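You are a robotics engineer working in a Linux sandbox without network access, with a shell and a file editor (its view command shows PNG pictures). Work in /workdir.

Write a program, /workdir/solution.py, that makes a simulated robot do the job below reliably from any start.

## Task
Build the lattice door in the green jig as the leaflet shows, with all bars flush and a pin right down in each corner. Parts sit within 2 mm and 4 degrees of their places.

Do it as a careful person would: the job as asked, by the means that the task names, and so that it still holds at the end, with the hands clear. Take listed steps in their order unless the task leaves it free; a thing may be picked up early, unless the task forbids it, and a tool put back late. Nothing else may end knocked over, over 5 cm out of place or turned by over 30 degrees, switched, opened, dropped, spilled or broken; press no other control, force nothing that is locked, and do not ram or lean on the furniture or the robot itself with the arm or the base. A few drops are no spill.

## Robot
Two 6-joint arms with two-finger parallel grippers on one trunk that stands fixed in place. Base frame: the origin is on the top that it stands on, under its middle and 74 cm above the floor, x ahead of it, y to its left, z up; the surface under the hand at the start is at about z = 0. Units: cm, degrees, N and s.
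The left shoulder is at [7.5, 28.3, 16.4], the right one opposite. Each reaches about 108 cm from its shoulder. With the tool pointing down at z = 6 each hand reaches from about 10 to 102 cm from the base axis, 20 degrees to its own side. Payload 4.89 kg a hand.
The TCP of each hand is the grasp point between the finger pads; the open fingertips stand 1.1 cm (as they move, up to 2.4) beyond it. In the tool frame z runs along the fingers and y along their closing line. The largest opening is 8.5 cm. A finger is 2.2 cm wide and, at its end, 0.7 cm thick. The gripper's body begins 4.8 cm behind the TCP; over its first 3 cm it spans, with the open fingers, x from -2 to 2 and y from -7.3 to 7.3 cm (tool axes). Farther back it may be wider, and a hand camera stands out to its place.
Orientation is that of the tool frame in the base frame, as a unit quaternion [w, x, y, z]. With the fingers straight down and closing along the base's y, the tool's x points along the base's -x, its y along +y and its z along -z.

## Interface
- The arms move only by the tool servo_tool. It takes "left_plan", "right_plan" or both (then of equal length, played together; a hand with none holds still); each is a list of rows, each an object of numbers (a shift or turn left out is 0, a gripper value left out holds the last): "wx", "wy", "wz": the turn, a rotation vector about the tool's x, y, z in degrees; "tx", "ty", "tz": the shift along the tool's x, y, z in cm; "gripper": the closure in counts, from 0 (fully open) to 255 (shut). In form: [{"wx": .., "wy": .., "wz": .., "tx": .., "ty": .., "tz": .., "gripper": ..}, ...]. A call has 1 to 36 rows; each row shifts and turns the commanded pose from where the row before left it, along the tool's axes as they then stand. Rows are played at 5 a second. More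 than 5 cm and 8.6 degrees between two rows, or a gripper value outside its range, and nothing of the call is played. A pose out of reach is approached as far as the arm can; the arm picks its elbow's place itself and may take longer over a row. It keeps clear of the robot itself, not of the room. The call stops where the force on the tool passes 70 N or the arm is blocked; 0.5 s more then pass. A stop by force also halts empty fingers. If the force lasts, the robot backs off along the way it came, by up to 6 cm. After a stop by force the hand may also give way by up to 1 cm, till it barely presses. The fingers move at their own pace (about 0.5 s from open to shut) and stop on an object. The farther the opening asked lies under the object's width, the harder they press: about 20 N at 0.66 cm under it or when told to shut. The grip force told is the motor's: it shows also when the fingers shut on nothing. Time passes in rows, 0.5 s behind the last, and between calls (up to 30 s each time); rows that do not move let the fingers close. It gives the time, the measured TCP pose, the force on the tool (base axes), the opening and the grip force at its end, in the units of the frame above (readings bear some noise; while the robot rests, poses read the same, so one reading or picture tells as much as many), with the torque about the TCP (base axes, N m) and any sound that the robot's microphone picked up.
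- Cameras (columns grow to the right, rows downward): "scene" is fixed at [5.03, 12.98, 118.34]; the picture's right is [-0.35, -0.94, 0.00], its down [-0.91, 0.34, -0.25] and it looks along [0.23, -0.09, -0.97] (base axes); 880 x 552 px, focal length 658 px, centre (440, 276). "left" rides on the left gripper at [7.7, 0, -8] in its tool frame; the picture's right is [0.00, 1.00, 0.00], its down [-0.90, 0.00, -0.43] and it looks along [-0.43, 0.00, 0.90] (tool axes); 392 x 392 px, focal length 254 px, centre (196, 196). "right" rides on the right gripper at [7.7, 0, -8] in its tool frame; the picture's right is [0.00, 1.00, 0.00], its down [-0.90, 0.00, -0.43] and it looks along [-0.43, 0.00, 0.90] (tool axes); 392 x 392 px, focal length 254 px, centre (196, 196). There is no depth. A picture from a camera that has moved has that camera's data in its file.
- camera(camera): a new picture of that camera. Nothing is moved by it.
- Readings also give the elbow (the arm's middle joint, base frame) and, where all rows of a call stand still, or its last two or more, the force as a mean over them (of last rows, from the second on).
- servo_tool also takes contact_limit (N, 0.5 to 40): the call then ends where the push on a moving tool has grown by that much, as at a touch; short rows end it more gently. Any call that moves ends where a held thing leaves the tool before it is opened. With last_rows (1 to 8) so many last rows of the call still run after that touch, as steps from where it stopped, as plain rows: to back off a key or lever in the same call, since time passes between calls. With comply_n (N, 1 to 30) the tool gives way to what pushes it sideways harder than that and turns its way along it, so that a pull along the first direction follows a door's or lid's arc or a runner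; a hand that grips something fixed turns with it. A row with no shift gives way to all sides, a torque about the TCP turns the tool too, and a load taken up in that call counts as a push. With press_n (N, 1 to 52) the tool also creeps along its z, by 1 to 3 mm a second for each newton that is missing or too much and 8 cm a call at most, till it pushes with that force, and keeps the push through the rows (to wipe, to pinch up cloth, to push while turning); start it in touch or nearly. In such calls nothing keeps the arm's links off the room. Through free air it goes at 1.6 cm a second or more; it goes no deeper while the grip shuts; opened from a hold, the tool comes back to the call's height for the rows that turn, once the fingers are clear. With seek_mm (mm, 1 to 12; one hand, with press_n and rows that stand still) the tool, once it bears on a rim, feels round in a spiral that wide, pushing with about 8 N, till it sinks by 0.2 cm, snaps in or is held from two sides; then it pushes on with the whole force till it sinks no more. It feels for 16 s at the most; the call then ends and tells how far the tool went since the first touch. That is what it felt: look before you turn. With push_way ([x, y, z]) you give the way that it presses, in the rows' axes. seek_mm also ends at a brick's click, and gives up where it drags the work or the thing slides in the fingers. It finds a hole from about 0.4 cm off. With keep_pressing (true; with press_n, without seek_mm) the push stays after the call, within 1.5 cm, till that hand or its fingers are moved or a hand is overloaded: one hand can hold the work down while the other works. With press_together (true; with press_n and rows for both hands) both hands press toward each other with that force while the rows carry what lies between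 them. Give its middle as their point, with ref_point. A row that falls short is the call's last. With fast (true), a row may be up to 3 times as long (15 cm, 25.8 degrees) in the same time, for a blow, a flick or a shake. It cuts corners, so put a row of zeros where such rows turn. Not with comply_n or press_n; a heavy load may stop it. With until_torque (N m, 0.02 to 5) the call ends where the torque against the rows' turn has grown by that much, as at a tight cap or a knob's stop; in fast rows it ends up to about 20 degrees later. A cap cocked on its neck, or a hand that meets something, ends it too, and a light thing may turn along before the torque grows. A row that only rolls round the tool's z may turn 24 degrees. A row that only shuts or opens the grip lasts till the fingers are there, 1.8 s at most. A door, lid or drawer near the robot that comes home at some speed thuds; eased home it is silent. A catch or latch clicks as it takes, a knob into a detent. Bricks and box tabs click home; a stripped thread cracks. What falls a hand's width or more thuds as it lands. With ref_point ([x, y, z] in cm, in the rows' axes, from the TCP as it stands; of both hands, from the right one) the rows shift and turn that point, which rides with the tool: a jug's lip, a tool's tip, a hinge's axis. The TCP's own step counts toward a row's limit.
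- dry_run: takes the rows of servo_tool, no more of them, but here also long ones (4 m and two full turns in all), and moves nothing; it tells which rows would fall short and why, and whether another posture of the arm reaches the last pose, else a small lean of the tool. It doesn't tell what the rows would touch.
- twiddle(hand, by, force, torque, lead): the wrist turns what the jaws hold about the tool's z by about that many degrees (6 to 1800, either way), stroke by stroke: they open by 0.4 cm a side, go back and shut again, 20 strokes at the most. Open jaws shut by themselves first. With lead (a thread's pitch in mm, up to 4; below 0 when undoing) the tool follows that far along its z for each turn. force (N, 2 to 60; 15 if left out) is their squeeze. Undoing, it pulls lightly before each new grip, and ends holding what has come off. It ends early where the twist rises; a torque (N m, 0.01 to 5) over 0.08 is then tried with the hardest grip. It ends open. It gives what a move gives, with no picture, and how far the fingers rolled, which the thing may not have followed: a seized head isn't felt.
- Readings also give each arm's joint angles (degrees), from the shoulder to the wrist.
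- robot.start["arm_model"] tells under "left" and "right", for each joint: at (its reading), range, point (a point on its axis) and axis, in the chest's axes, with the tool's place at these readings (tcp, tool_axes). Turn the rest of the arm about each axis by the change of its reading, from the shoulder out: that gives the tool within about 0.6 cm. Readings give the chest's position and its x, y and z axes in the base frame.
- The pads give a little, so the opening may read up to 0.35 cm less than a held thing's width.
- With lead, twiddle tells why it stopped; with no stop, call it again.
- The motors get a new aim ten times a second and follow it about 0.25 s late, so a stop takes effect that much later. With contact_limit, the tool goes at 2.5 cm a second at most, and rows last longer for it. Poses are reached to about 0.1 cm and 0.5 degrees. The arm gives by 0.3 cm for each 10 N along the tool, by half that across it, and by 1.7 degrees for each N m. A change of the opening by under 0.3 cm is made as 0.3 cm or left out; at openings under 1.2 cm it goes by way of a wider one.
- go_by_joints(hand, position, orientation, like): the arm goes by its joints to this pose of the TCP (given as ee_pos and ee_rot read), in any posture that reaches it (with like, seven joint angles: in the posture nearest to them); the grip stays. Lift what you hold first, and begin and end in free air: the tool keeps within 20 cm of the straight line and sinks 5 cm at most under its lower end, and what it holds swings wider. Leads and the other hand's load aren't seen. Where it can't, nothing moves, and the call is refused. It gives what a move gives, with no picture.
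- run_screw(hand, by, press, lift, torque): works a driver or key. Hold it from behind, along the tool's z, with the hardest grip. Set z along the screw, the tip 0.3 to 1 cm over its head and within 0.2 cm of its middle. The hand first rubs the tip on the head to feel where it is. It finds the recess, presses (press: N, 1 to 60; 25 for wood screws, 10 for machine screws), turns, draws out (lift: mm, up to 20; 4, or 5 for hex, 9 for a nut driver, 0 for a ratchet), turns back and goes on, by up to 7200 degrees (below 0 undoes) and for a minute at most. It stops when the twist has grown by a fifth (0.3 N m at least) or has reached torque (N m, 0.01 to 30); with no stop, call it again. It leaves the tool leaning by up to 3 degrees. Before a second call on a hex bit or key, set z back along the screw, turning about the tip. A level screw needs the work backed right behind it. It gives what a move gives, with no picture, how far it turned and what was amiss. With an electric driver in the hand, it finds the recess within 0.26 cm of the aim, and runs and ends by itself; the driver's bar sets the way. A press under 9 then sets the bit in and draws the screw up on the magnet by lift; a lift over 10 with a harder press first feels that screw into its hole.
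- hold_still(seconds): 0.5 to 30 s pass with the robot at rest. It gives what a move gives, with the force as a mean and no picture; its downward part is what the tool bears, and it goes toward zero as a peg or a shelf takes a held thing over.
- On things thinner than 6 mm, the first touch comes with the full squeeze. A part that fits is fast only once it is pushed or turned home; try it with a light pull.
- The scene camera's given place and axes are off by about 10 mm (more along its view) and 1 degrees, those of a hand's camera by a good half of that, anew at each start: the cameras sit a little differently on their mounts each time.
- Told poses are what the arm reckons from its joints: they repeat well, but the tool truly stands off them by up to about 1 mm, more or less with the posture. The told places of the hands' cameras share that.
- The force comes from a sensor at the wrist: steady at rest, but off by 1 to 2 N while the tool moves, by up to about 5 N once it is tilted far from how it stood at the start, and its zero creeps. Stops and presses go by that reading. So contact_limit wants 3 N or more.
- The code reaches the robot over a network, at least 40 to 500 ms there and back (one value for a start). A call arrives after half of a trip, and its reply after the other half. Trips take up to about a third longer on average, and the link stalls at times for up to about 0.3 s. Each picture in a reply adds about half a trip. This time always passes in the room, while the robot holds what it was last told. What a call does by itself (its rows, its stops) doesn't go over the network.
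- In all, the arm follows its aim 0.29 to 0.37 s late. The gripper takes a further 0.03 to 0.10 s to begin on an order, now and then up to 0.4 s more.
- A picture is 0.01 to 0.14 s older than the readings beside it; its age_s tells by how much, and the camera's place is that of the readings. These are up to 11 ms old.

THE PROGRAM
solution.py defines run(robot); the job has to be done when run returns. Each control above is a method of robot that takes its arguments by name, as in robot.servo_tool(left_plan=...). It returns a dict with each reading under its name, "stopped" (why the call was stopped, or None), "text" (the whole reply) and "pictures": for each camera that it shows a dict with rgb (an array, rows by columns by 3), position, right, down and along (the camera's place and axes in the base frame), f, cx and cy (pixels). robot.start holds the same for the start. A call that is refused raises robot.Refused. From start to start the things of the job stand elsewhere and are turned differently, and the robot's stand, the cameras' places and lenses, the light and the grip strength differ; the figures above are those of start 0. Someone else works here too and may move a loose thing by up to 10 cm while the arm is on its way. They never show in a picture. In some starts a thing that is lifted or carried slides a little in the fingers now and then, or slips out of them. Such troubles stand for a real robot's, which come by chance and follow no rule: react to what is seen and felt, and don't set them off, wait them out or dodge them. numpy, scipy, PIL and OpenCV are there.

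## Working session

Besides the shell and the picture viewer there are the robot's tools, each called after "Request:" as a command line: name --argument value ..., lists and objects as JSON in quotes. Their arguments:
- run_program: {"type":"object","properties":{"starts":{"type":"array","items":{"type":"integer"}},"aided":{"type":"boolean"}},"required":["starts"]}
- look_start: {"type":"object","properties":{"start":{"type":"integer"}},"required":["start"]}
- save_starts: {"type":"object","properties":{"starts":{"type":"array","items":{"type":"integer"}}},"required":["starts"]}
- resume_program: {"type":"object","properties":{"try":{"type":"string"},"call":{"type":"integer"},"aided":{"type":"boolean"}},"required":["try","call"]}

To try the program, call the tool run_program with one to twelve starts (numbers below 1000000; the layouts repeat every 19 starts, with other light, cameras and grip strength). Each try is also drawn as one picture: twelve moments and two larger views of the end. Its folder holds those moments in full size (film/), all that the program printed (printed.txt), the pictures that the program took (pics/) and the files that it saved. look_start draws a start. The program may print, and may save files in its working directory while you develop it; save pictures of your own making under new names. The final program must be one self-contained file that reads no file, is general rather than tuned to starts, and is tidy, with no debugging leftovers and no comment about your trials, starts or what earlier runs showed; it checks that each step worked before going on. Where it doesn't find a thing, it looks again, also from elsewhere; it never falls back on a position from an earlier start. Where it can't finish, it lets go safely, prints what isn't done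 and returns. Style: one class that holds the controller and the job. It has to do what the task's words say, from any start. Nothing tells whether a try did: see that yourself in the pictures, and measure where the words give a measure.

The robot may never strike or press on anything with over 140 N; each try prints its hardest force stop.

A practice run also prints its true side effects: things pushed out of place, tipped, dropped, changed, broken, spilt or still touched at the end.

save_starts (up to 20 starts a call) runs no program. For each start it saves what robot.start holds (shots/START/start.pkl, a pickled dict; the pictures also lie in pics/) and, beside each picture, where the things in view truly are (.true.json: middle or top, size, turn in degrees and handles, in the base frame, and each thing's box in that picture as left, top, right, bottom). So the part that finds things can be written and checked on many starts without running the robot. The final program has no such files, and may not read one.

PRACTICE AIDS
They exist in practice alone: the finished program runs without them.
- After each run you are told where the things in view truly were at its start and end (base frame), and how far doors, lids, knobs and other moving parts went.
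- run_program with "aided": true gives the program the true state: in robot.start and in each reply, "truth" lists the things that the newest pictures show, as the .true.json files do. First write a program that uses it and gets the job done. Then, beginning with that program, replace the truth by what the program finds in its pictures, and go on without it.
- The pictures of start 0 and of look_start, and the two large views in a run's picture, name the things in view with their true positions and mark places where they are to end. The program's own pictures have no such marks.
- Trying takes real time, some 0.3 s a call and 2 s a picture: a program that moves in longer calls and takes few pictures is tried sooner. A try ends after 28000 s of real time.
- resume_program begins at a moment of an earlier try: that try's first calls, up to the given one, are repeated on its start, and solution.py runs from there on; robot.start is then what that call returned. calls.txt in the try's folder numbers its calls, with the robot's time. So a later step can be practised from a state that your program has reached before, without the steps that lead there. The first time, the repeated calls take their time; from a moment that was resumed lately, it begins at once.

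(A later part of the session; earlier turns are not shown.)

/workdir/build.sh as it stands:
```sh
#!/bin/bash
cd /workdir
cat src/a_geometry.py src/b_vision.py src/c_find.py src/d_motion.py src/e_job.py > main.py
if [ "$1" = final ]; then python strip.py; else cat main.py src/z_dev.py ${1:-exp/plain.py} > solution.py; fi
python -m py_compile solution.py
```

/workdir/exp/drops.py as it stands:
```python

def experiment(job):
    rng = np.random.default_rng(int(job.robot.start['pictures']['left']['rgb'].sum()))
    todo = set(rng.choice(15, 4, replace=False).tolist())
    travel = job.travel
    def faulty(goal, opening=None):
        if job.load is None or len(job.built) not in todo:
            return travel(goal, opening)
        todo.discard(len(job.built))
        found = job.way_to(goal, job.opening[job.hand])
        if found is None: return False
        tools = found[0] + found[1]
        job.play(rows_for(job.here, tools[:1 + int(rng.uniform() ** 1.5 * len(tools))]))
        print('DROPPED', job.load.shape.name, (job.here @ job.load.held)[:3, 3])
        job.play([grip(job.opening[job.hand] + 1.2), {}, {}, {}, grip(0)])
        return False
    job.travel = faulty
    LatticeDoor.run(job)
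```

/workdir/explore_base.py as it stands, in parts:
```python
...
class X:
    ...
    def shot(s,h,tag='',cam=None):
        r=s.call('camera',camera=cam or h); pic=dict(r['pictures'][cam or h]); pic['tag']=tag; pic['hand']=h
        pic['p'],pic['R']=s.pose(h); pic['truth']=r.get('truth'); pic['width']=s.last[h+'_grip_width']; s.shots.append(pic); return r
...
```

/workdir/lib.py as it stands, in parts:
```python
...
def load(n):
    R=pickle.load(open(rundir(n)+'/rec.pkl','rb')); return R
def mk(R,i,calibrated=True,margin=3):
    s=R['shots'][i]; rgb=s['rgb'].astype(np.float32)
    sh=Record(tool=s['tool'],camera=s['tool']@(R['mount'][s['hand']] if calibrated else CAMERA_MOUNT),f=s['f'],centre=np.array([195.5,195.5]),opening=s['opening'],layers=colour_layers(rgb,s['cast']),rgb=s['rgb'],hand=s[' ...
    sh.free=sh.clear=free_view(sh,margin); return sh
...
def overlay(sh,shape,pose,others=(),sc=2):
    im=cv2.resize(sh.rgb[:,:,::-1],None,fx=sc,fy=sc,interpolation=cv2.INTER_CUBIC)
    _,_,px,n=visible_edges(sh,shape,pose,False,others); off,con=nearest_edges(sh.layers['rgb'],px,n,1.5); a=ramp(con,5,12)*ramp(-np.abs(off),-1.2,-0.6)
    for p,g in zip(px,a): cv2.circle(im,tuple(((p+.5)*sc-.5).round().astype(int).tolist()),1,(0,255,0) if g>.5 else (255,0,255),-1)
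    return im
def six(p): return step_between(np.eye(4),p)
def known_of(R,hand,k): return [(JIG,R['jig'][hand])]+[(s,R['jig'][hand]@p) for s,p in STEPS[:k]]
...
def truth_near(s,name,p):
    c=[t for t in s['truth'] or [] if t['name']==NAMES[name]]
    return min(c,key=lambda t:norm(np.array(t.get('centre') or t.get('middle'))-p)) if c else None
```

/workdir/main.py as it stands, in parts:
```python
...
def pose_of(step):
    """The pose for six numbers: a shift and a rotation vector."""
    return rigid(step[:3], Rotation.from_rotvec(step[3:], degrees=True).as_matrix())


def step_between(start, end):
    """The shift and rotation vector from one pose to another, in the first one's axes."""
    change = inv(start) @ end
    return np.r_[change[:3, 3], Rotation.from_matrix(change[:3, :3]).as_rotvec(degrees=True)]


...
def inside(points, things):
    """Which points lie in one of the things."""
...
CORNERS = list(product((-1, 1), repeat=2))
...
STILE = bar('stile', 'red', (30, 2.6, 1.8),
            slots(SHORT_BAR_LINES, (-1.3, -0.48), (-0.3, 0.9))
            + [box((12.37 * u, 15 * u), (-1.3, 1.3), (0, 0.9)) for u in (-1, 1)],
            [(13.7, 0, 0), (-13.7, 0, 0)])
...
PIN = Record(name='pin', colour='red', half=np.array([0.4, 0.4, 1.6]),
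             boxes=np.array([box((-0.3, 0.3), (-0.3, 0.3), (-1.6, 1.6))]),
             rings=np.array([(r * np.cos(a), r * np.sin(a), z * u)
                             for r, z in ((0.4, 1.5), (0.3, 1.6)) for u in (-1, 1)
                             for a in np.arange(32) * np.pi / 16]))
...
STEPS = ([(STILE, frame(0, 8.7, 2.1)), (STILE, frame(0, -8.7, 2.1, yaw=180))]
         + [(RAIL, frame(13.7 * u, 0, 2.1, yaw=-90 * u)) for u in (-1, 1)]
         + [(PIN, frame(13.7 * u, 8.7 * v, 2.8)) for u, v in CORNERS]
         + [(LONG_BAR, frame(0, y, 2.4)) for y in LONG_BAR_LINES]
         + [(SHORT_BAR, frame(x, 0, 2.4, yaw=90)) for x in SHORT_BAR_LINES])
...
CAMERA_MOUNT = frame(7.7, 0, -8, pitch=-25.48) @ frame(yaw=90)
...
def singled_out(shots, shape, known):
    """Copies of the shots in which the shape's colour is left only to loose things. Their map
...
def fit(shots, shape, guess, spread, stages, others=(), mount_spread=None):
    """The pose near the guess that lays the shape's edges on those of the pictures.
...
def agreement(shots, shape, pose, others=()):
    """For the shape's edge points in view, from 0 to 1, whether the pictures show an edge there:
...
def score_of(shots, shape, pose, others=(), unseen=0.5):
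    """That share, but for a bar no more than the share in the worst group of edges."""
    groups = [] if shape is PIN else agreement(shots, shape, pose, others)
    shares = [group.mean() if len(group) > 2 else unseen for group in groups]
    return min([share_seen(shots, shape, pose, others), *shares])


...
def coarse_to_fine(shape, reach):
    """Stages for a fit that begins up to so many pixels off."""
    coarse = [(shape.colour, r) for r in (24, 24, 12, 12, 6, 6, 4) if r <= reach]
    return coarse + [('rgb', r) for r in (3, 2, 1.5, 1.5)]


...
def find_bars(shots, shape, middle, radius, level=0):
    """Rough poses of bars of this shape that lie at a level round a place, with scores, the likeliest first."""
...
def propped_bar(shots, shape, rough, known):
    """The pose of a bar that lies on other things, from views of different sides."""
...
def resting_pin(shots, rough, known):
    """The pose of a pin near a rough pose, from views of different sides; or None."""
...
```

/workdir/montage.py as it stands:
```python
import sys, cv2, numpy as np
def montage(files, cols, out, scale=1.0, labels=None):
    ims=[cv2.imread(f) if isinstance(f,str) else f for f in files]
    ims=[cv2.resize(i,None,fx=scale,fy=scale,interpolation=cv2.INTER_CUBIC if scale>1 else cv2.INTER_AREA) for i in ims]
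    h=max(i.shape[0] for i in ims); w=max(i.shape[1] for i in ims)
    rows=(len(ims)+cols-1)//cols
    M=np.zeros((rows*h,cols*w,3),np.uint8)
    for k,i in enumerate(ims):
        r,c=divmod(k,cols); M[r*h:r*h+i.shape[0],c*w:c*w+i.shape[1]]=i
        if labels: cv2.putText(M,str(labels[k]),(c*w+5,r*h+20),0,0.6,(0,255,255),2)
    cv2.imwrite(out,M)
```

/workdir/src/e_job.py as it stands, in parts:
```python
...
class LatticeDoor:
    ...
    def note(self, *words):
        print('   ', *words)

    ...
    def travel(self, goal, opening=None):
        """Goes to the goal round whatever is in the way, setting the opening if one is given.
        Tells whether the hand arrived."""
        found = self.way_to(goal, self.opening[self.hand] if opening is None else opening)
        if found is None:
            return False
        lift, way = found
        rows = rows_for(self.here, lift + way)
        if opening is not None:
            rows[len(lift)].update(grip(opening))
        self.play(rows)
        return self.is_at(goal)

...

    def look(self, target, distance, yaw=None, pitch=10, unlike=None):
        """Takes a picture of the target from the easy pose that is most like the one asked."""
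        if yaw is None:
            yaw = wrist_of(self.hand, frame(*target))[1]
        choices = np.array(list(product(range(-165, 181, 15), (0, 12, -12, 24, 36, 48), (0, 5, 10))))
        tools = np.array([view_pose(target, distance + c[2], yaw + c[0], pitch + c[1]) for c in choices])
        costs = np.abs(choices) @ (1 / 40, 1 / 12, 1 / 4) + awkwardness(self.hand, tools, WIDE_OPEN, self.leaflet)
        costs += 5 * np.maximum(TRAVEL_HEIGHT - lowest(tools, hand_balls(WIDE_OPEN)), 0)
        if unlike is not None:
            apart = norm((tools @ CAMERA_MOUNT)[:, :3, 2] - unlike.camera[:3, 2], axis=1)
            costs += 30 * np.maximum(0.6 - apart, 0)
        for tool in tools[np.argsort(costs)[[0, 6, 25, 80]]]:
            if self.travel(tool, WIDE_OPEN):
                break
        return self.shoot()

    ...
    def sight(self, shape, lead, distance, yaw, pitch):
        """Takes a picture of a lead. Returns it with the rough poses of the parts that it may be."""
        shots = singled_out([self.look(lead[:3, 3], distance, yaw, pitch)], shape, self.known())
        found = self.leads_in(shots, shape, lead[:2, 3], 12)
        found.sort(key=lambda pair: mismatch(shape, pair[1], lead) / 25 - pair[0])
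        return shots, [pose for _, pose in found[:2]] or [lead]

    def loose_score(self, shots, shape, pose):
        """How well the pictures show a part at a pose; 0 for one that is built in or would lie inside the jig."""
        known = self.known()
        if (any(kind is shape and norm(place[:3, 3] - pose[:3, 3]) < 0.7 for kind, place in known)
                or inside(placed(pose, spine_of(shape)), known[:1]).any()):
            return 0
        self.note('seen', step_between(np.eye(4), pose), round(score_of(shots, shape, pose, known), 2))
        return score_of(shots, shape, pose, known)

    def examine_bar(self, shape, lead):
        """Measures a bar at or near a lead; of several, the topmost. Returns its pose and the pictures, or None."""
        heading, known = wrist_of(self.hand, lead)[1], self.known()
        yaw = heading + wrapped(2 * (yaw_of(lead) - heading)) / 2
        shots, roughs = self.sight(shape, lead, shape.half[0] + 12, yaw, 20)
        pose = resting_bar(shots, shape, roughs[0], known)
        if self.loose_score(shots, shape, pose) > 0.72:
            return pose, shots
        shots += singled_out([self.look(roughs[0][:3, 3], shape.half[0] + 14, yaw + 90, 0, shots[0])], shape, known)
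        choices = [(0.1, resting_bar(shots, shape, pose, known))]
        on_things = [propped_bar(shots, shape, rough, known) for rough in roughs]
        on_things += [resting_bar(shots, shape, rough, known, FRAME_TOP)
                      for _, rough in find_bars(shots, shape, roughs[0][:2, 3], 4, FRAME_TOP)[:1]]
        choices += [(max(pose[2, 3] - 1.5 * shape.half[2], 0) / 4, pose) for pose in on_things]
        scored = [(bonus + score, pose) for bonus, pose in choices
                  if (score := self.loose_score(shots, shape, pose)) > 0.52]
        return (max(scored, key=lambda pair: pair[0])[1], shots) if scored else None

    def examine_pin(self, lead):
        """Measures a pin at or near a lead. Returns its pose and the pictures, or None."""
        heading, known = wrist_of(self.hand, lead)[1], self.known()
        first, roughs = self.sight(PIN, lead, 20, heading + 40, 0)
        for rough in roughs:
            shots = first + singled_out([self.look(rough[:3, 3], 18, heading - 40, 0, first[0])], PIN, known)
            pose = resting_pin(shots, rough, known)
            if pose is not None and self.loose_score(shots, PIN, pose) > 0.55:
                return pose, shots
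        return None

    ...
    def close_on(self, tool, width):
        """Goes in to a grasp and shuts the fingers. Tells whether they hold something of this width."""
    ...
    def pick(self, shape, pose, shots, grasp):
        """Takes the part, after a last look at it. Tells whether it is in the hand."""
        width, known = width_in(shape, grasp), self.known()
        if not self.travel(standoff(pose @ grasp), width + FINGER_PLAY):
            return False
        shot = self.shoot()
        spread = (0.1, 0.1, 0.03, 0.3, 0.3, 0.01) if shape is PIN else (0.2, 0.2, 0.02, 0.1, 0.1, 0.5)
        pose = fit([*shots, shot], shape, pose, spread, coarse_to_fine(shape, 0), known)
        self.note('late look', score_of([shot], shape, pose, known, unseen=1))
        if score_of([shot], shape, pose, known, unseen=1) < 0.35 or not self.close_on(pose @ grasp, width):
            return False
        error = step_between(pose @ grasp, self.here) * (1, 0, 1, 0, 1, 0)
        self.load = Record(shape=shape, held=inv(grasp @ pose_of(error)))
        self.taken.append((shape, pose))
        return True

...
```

View /workdir/view/m.png

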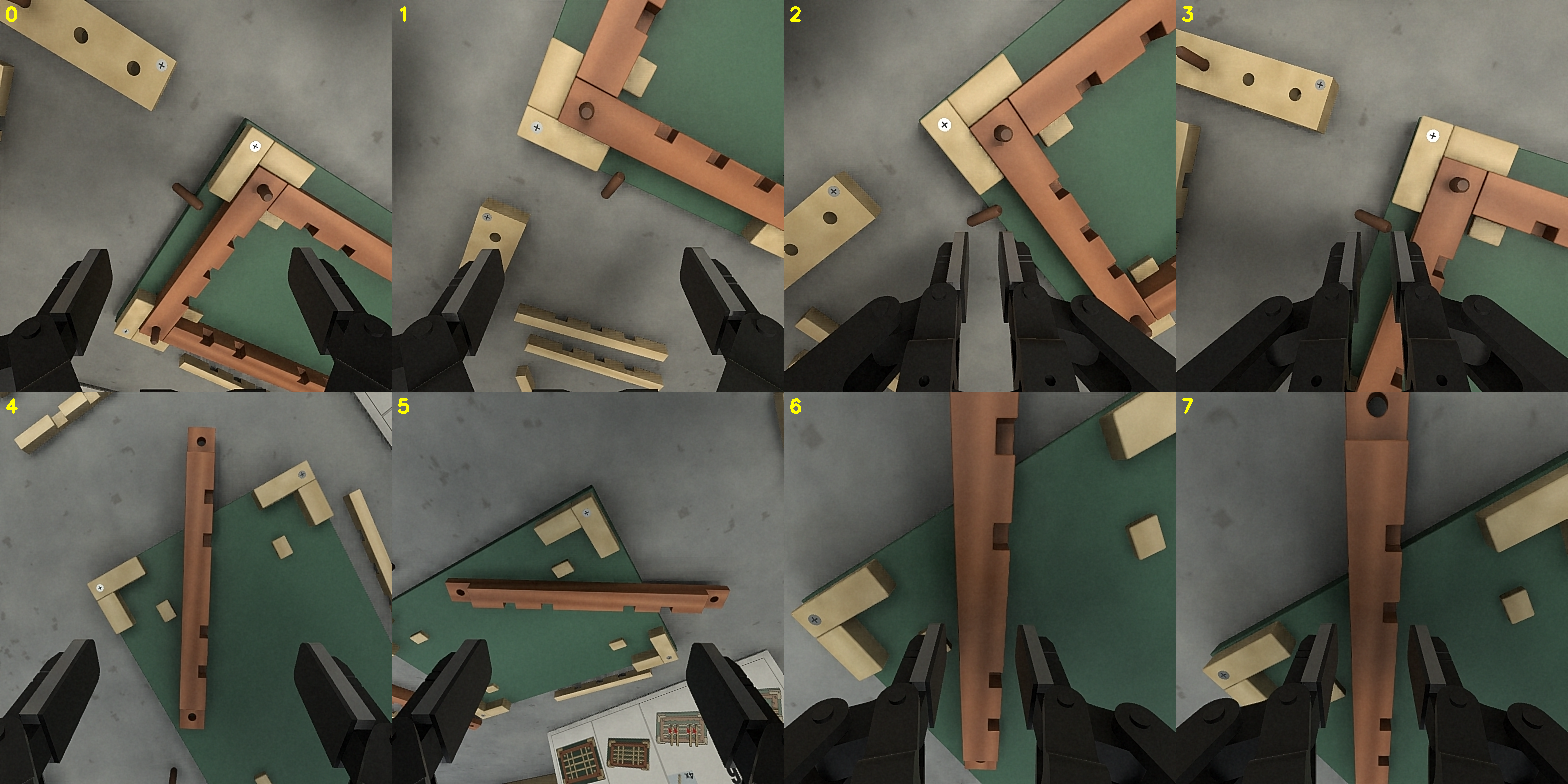

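```bash
cd /workdir && grep -v '^  #' runs/033_start1032/log.txt | sed -n 1,8p | cut -c1-150; grep 'late look' runs/033_start1032/log.txt | awk '{printf "%.2f ",$3}'; echo; python - <<'E'
exec(open('lib.py').read())
R=load((33,1032)); known=known_of(R,'left',0)
S=[mk(R,i) for i in (31,32,33)]
shots=singled_out(S[:2],STILE,known)
rough=find_bars(shots[:1],STILE,np.array([32.,11.]),12)[0][1]
p=propped_bar(shots,STILE,rough,known); print(six(p),score_of(shots,STILE,p,known))
q=fit([*shots,S[2]],STILE,p,(0.2,0.2,0.02,0.1,0.1,0.5),coarse_to_fine(STILE,0),known); print(six(q),[ (len(g),g.mean()) for g in agreement([S[2]],STILE,q,known)])
r=fit([S[2]],STILE,p,(0.5,0.5,0.02,0.1,0.1,0.5),coarse_to_fine(STILE,12),known); print(six(r),score_of([S[2]],STILE,r,known))
montage([overlay(S[0],STILE,q,known),overlay(S[2],STILE,q,known)],2,'view/m.png',1.0,['a','b'])
print([R['shots'][i]['tool'][:3,3] for i in (31,32,33)])
E
```

```text
    right [34.992  0.042  0.    -0.007  0.    89.92 ] 0.8345681656354378 [ 0.504  0.27   0.685  0.107 -0.234 -0.287]
    table 0.03974667369359186
    leaflet [57.072  8.194  0.     0.     0.     8.   ]
    left [34.925 -0.125 -0.    -0.005  0.001 89.771] 0.8172391681756059 [-0.227  0.08   0.66   0.255  0.212 -0.733]
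    table 0.02980127480451622
    leaflet [57.373  7.895  0.     0.     0.    10.   ]
    holders [array([ 24.076, -31.023,   0.8  ,  -0.001,  -0.   , -90.04 ])]
== prepared at call 55 (real 67 s, cpu 6 s)
0.01 0.48 0.13 0.13 0.06 0.05 0.10 0.04 0.00 0.36 0.30 0.60 0.18 0.31 0.58 0.56 0.56 0.61 0.15 0.17 0.37 0.07 0.55 0.81 0.77 0.85 0.97 0.94 0.99 0.63 0.62 0.78 0.62 0.68 0.81 0.11 0.46 0.98 1.00 1.00 0.73 
[32.225 11.512  2.132  0.096  0.248 58.984] 0.8955125299223421
[32.213 11.523  2.141  0.106  0.243 58.983] [(183, np.float64(0.7210137406266539)), (23, np.float64(0.6463295901599138)), (27, np.float64(0.1326630108150435))]
[32.219 11.609  2.125  0.097  0.248 59.13 ] 0.8792897085186795
[array([31.24,  9.49, 17.72]), array([24.77, 15.72, 17.6 ]), array([32.26, 11.5 ,  7.18])]
```

View /workdir/view/m.png

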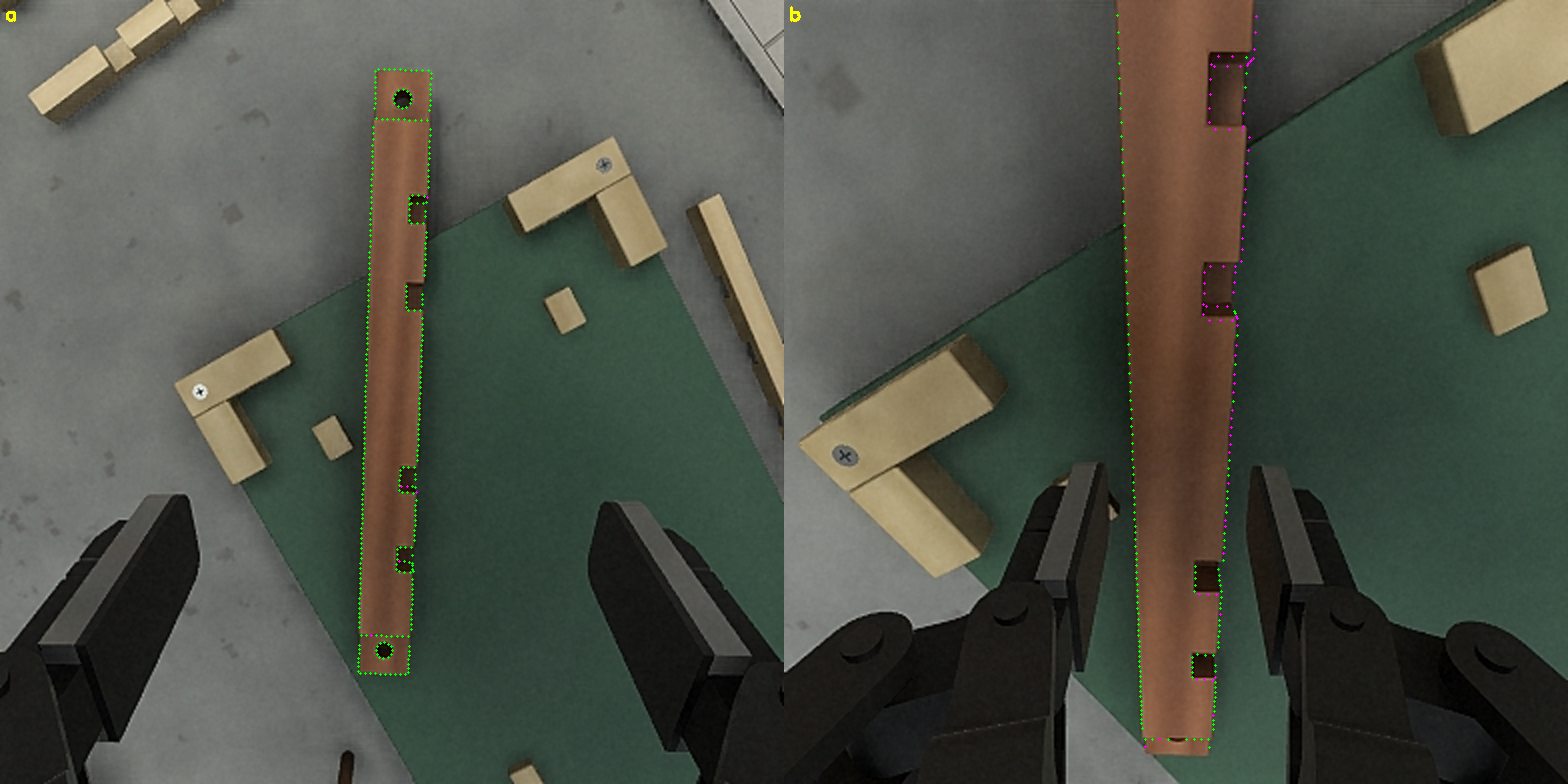

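```bash
cd /workdir && python - <<'E'
def edit(p,pairs):
    s=open(p).read()
    for a,b in pairs:
        assert s.count(a)==1,(s.count(a),a); s=s.replace(a,b)
    open(p,'w').write(s)
edit('src/e_job.py',[
('''    def look(self, target, distance, yaw=None, pitch=10, unlike=None):
        """Takes a picture of the target from the easy pose that is most like the one asked."""
''','''    def look(self, target, distance, yaw=None, pitch=10, unlike=(), past=()):
        """Takes a picture of the target from the easy pose that is most like the one asked,
        if need be from another side than earlier pictures and past things that could hide it."""
'''),
('''        if unlike is not None:
            apart = norm((tools @ CAMERA_MOUNT)[:, :3, 2] - unlike.camera[:3, 2], axis=1)
            costs += 30 * np.maximum(0.6 - apart, 0)
''','''        ways = (tools @ CAMERA_MOUNT)[:, :3, 2]
        costs += sum(30 * np.maximum(0.6 - norm(ways - shot.camera[:3, 2], axis=1), 0) for shot in unlike)
        sight_lines = target - np.linspace(0.3, 4, 12)[:, None, None] * ways
        costs += sum(2 * inside(sight_lines + (0.3 * u, 0.3 * v, 0), past).any(0) for u, v in CORNERS)
'''),
('''        shots = singled_out([self.look(lead[:3, 3], distance, yaw, pitch)], shape, self.known())
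''','''        known = self.known()
        shots = singled_out([self.look(lead[:3, 3], distance, yaw, pitch, past=known)], shape, known)
'''),
("yaw + 90, 0, shots[0])], shape, known)","yaw + 90, 0, shots)], shape, known)"),
('''        """Measures a pin at or near a lead. Returns its pose and the pictures, or None."""
''','''        """Measures a pin at or near a lead, from three sides unless it plainly stands upright.
        Returns its pose and the pictures, or None."""
'''),
('''            shots = first + singled_out([self.look(rough[:3, 3], 18, heading - 40, 0, first[0])], PIN, known)
            pose = resting_pin(shots, rough, known)
            if pose is not None and self.loose_score(shots, PIN, pose) > 0.55:
                return pose, shots
''','''            shots = first + singled_out([self.look(rough[:3, 3], 18, heading - 40, 0, first, known)], PIN, known)
            pose = resting_pin(shots, rough, known)
            if pose is None:
                continue
            if pose[2, 2] < 0.999 or self.loose_score(shots, PIN, pose) < 0.8:
                shots += singled_out([self.look(pose[:3, 3], 18, heading, 36, shots, known)], PIN, known)
                poses = [other for other in (pose, resting_pin(shots, rough, known)) if other is not None]
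                pose = max(poses, key=lambda other: self.loose_score(shots, PIN, other))
            if self.loose_score(shots, PIN, pose) > 0.55:
                return pose, shots
'''),
('''        self.note('late look', score_of([shot], shape, pose, known, unseen=1))
        if score_of([shot], shape, pose, known, unseen=1) < 0.35 or not self.close_on(pose @ grasp, width):
''','''        latest = fit([shot], shape, pose, spread, coarse_to_fine(shape, 0), known)
        self.note('late look', score_of([shot], shape, pose, known, unseen=1), score_of([shot], shape, latest, known, unseen=1), step_between(pose, latest))
        if score_of([shot], shape, latest, known, unseen=1) < 0.35 or not self.close_on(pose @ grasp, width):
'''),
])
E
./build.sh exp/drops.py; cat > j3.py <<'E'
exec(open('lib.py').read()); import re
out=[]
for d in sorted(glob.glob('runs/033_start*')):
    st=int(d[-4:]); R=load((33,st)); seen=[]; idx=None; fresh=True
    for l in open(d+'/log.txt'):
        m=re.match(r'  #\d+ shot (\d+)',l)
        if m: idx=int(m.group(1))
        if l.startswith('    leads'): seen=[]
        if l.startswith('    seen'):
            v=[float(x) for x in re.findall(r'-?\d+\.\d*(?:e[-+]?\d+)?',l)]
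            if len(v)==7: seen.append(v)
        if l.startswith('    late look') and seen:
            v=max(seen,key=lambda v:v[6]); pose=pose_of(np.array(v[:6])); s=R['shots'][idx]; shape=STEPS[s['k']][0]
            known=known_of(R,s['hand'],s['k']); sh=mk(R,idx)
            spread = (0.1, 0.1, 0.03, 0.3, 0.3, 0.01) if shape is PIN else (0.2, 0.2, 0.02, 0.1, 0.1, 0.5)
            p=fit([sh],shape,pose,spread,coarse_to_fine(shape,0),known); t=truth_near(s,shape.name,pose[:3,3])
            out.append((float(l.split()[-1]),score_of([sh],shape,p,known,unseen=1),norm(p[:3,3]-pose[:3,3]),norm(pose[:3,3]-t['centre']) if t else 9,st,idx,shape.name))
print(len(out))
for o in sorted(out):
    if o[0]<0.4 or o[1]<0.5: print(np.round(o[:4],2),*o[4:])
E
python j3.py
```

```text
197
[0.  0.  0.  5.7] 1029 84 long bar
[0.   0.87 0.12 0.12] 1031 186 short bar
[0.   1.   0.15 0.09] 1031 183 short bar
[0.   0.   0.17 5.28] 1030 27 stile
[0.   0.72 0.14 0.14] 1032 51 stile
[0.01 0.01 0.   5.26] 1032 24 stile
[0.03 0.06 0.04 5.6 ] 1031 27 stile
[0.04 0.66 0.2  0.14] 1023 37 rail
[0.04 0.76 0.13 0.12] 1032 48 stile
[0.05 0.87 0.15 0.14] 1032 42 stile
[0.05 0.61 0.2  0.13] 1023 40 rail
[0.06 0.19 0.12 0.09] 1032 39 stile
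[0.07 0.47 0.14 0.16] 1032 145 stile
[0.1  0.88 0.13 0.1 ] 1032 45 stile
[0.1  0.2  0.16 1.31] 1031 112 pin
[0.1  1.   0.06 0.17] 1023 123 short bar
[0.11 1.   0.09 0.2 ] 1032 224 short bar
[0.13 0.88 0.1  0.12] 1032 33 stile
[0.13 0.61 0.12 0.1 ] 1032 36 stile
[0.14 0.29 0.12 1.27] 1031 109 pin
[0.14 0.69 0.25 0.49] 1031 67 pin
[0.15 0.87 0.12 0.11] 1032 135 stile
[0.17 0.8  0.15 0.16] 1032 138 stile
[0.18 0.37 0.09 0.17] 1032 94 stile
[0.2  0.97 0.12 0.12] 1031 189 short bar
[0.21 0.28 0.07 1.03] 1031 79 pin
[0.26 0.37 0.09 1.04] 1031 91 pin
[0.27 0.88 0.11 0.16] 1023 131 short bar
[0.27 0.33 0.07 0.63] 1031 103 pin
[0.3  0.   0.08 0.21] 1032 82 stile
[0.31 0.35 0.06 0.51] 1031 85 pin
[0.31 0.67 0.1  0.14] 1032 97 stile
[0.31 0.49 0.11 1.12] 1031 88 pin
[0.32 0.4  0.11 1.52] 1031 115 pin
[0.32 0.31 0.01 1.12] 1031 82 pin
[0.36 0.73 0.06 0.13] 1032 53 stile
[0.37 0.76 0.08 0.13] 1032 141 stile
[0.38 0.38 0.   1.43] 1031 146 pin
[0.39 0.39 0.01 0.08] 1012 78 long bar
[0.39 0.66 0.15 1.12] 1031 94 pin
[0.4  0.87 0.08 0.04] 1031 154 long bar
[0.4  0.38 0.08 1.28] 1031 106 pin
[0.44 0.43 0.03 1.24] 1031 76 pin
[0.44 0.44 0.11 0.41] 1023 44 rail
[0.56 0.05 0.02 0.16] 1032 117 stile
[0.58 0.48 0.12 0.04] 1023 101 long bar
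[0.73 0.47 0.06 0.48] 1031 70 pin
```

```bash
cd /workdir && python - <<'E'
p='src/e_job.py'; s=open(p).read()
a=s.index("        latest = fit([shot], shape, pose"); b=s.index("            return False\n        error =")
s=s[:a]+'''        latest = fit([shot], shape, pose, spread, coarse_to_fine(shape, 0), known)
        score = max(score_of([shot], shape, either, known, unseen=1) for either in (pose, latest))
        self.note('late look', score)
        if score < 0.35 or not self.close_on(pose @ grasp, width):
'''+s[b:]
open(p,'w').write(s)
E
./build.sh exp/drops.py && cp -r src old/src_v8
```

```text
(no output)
```

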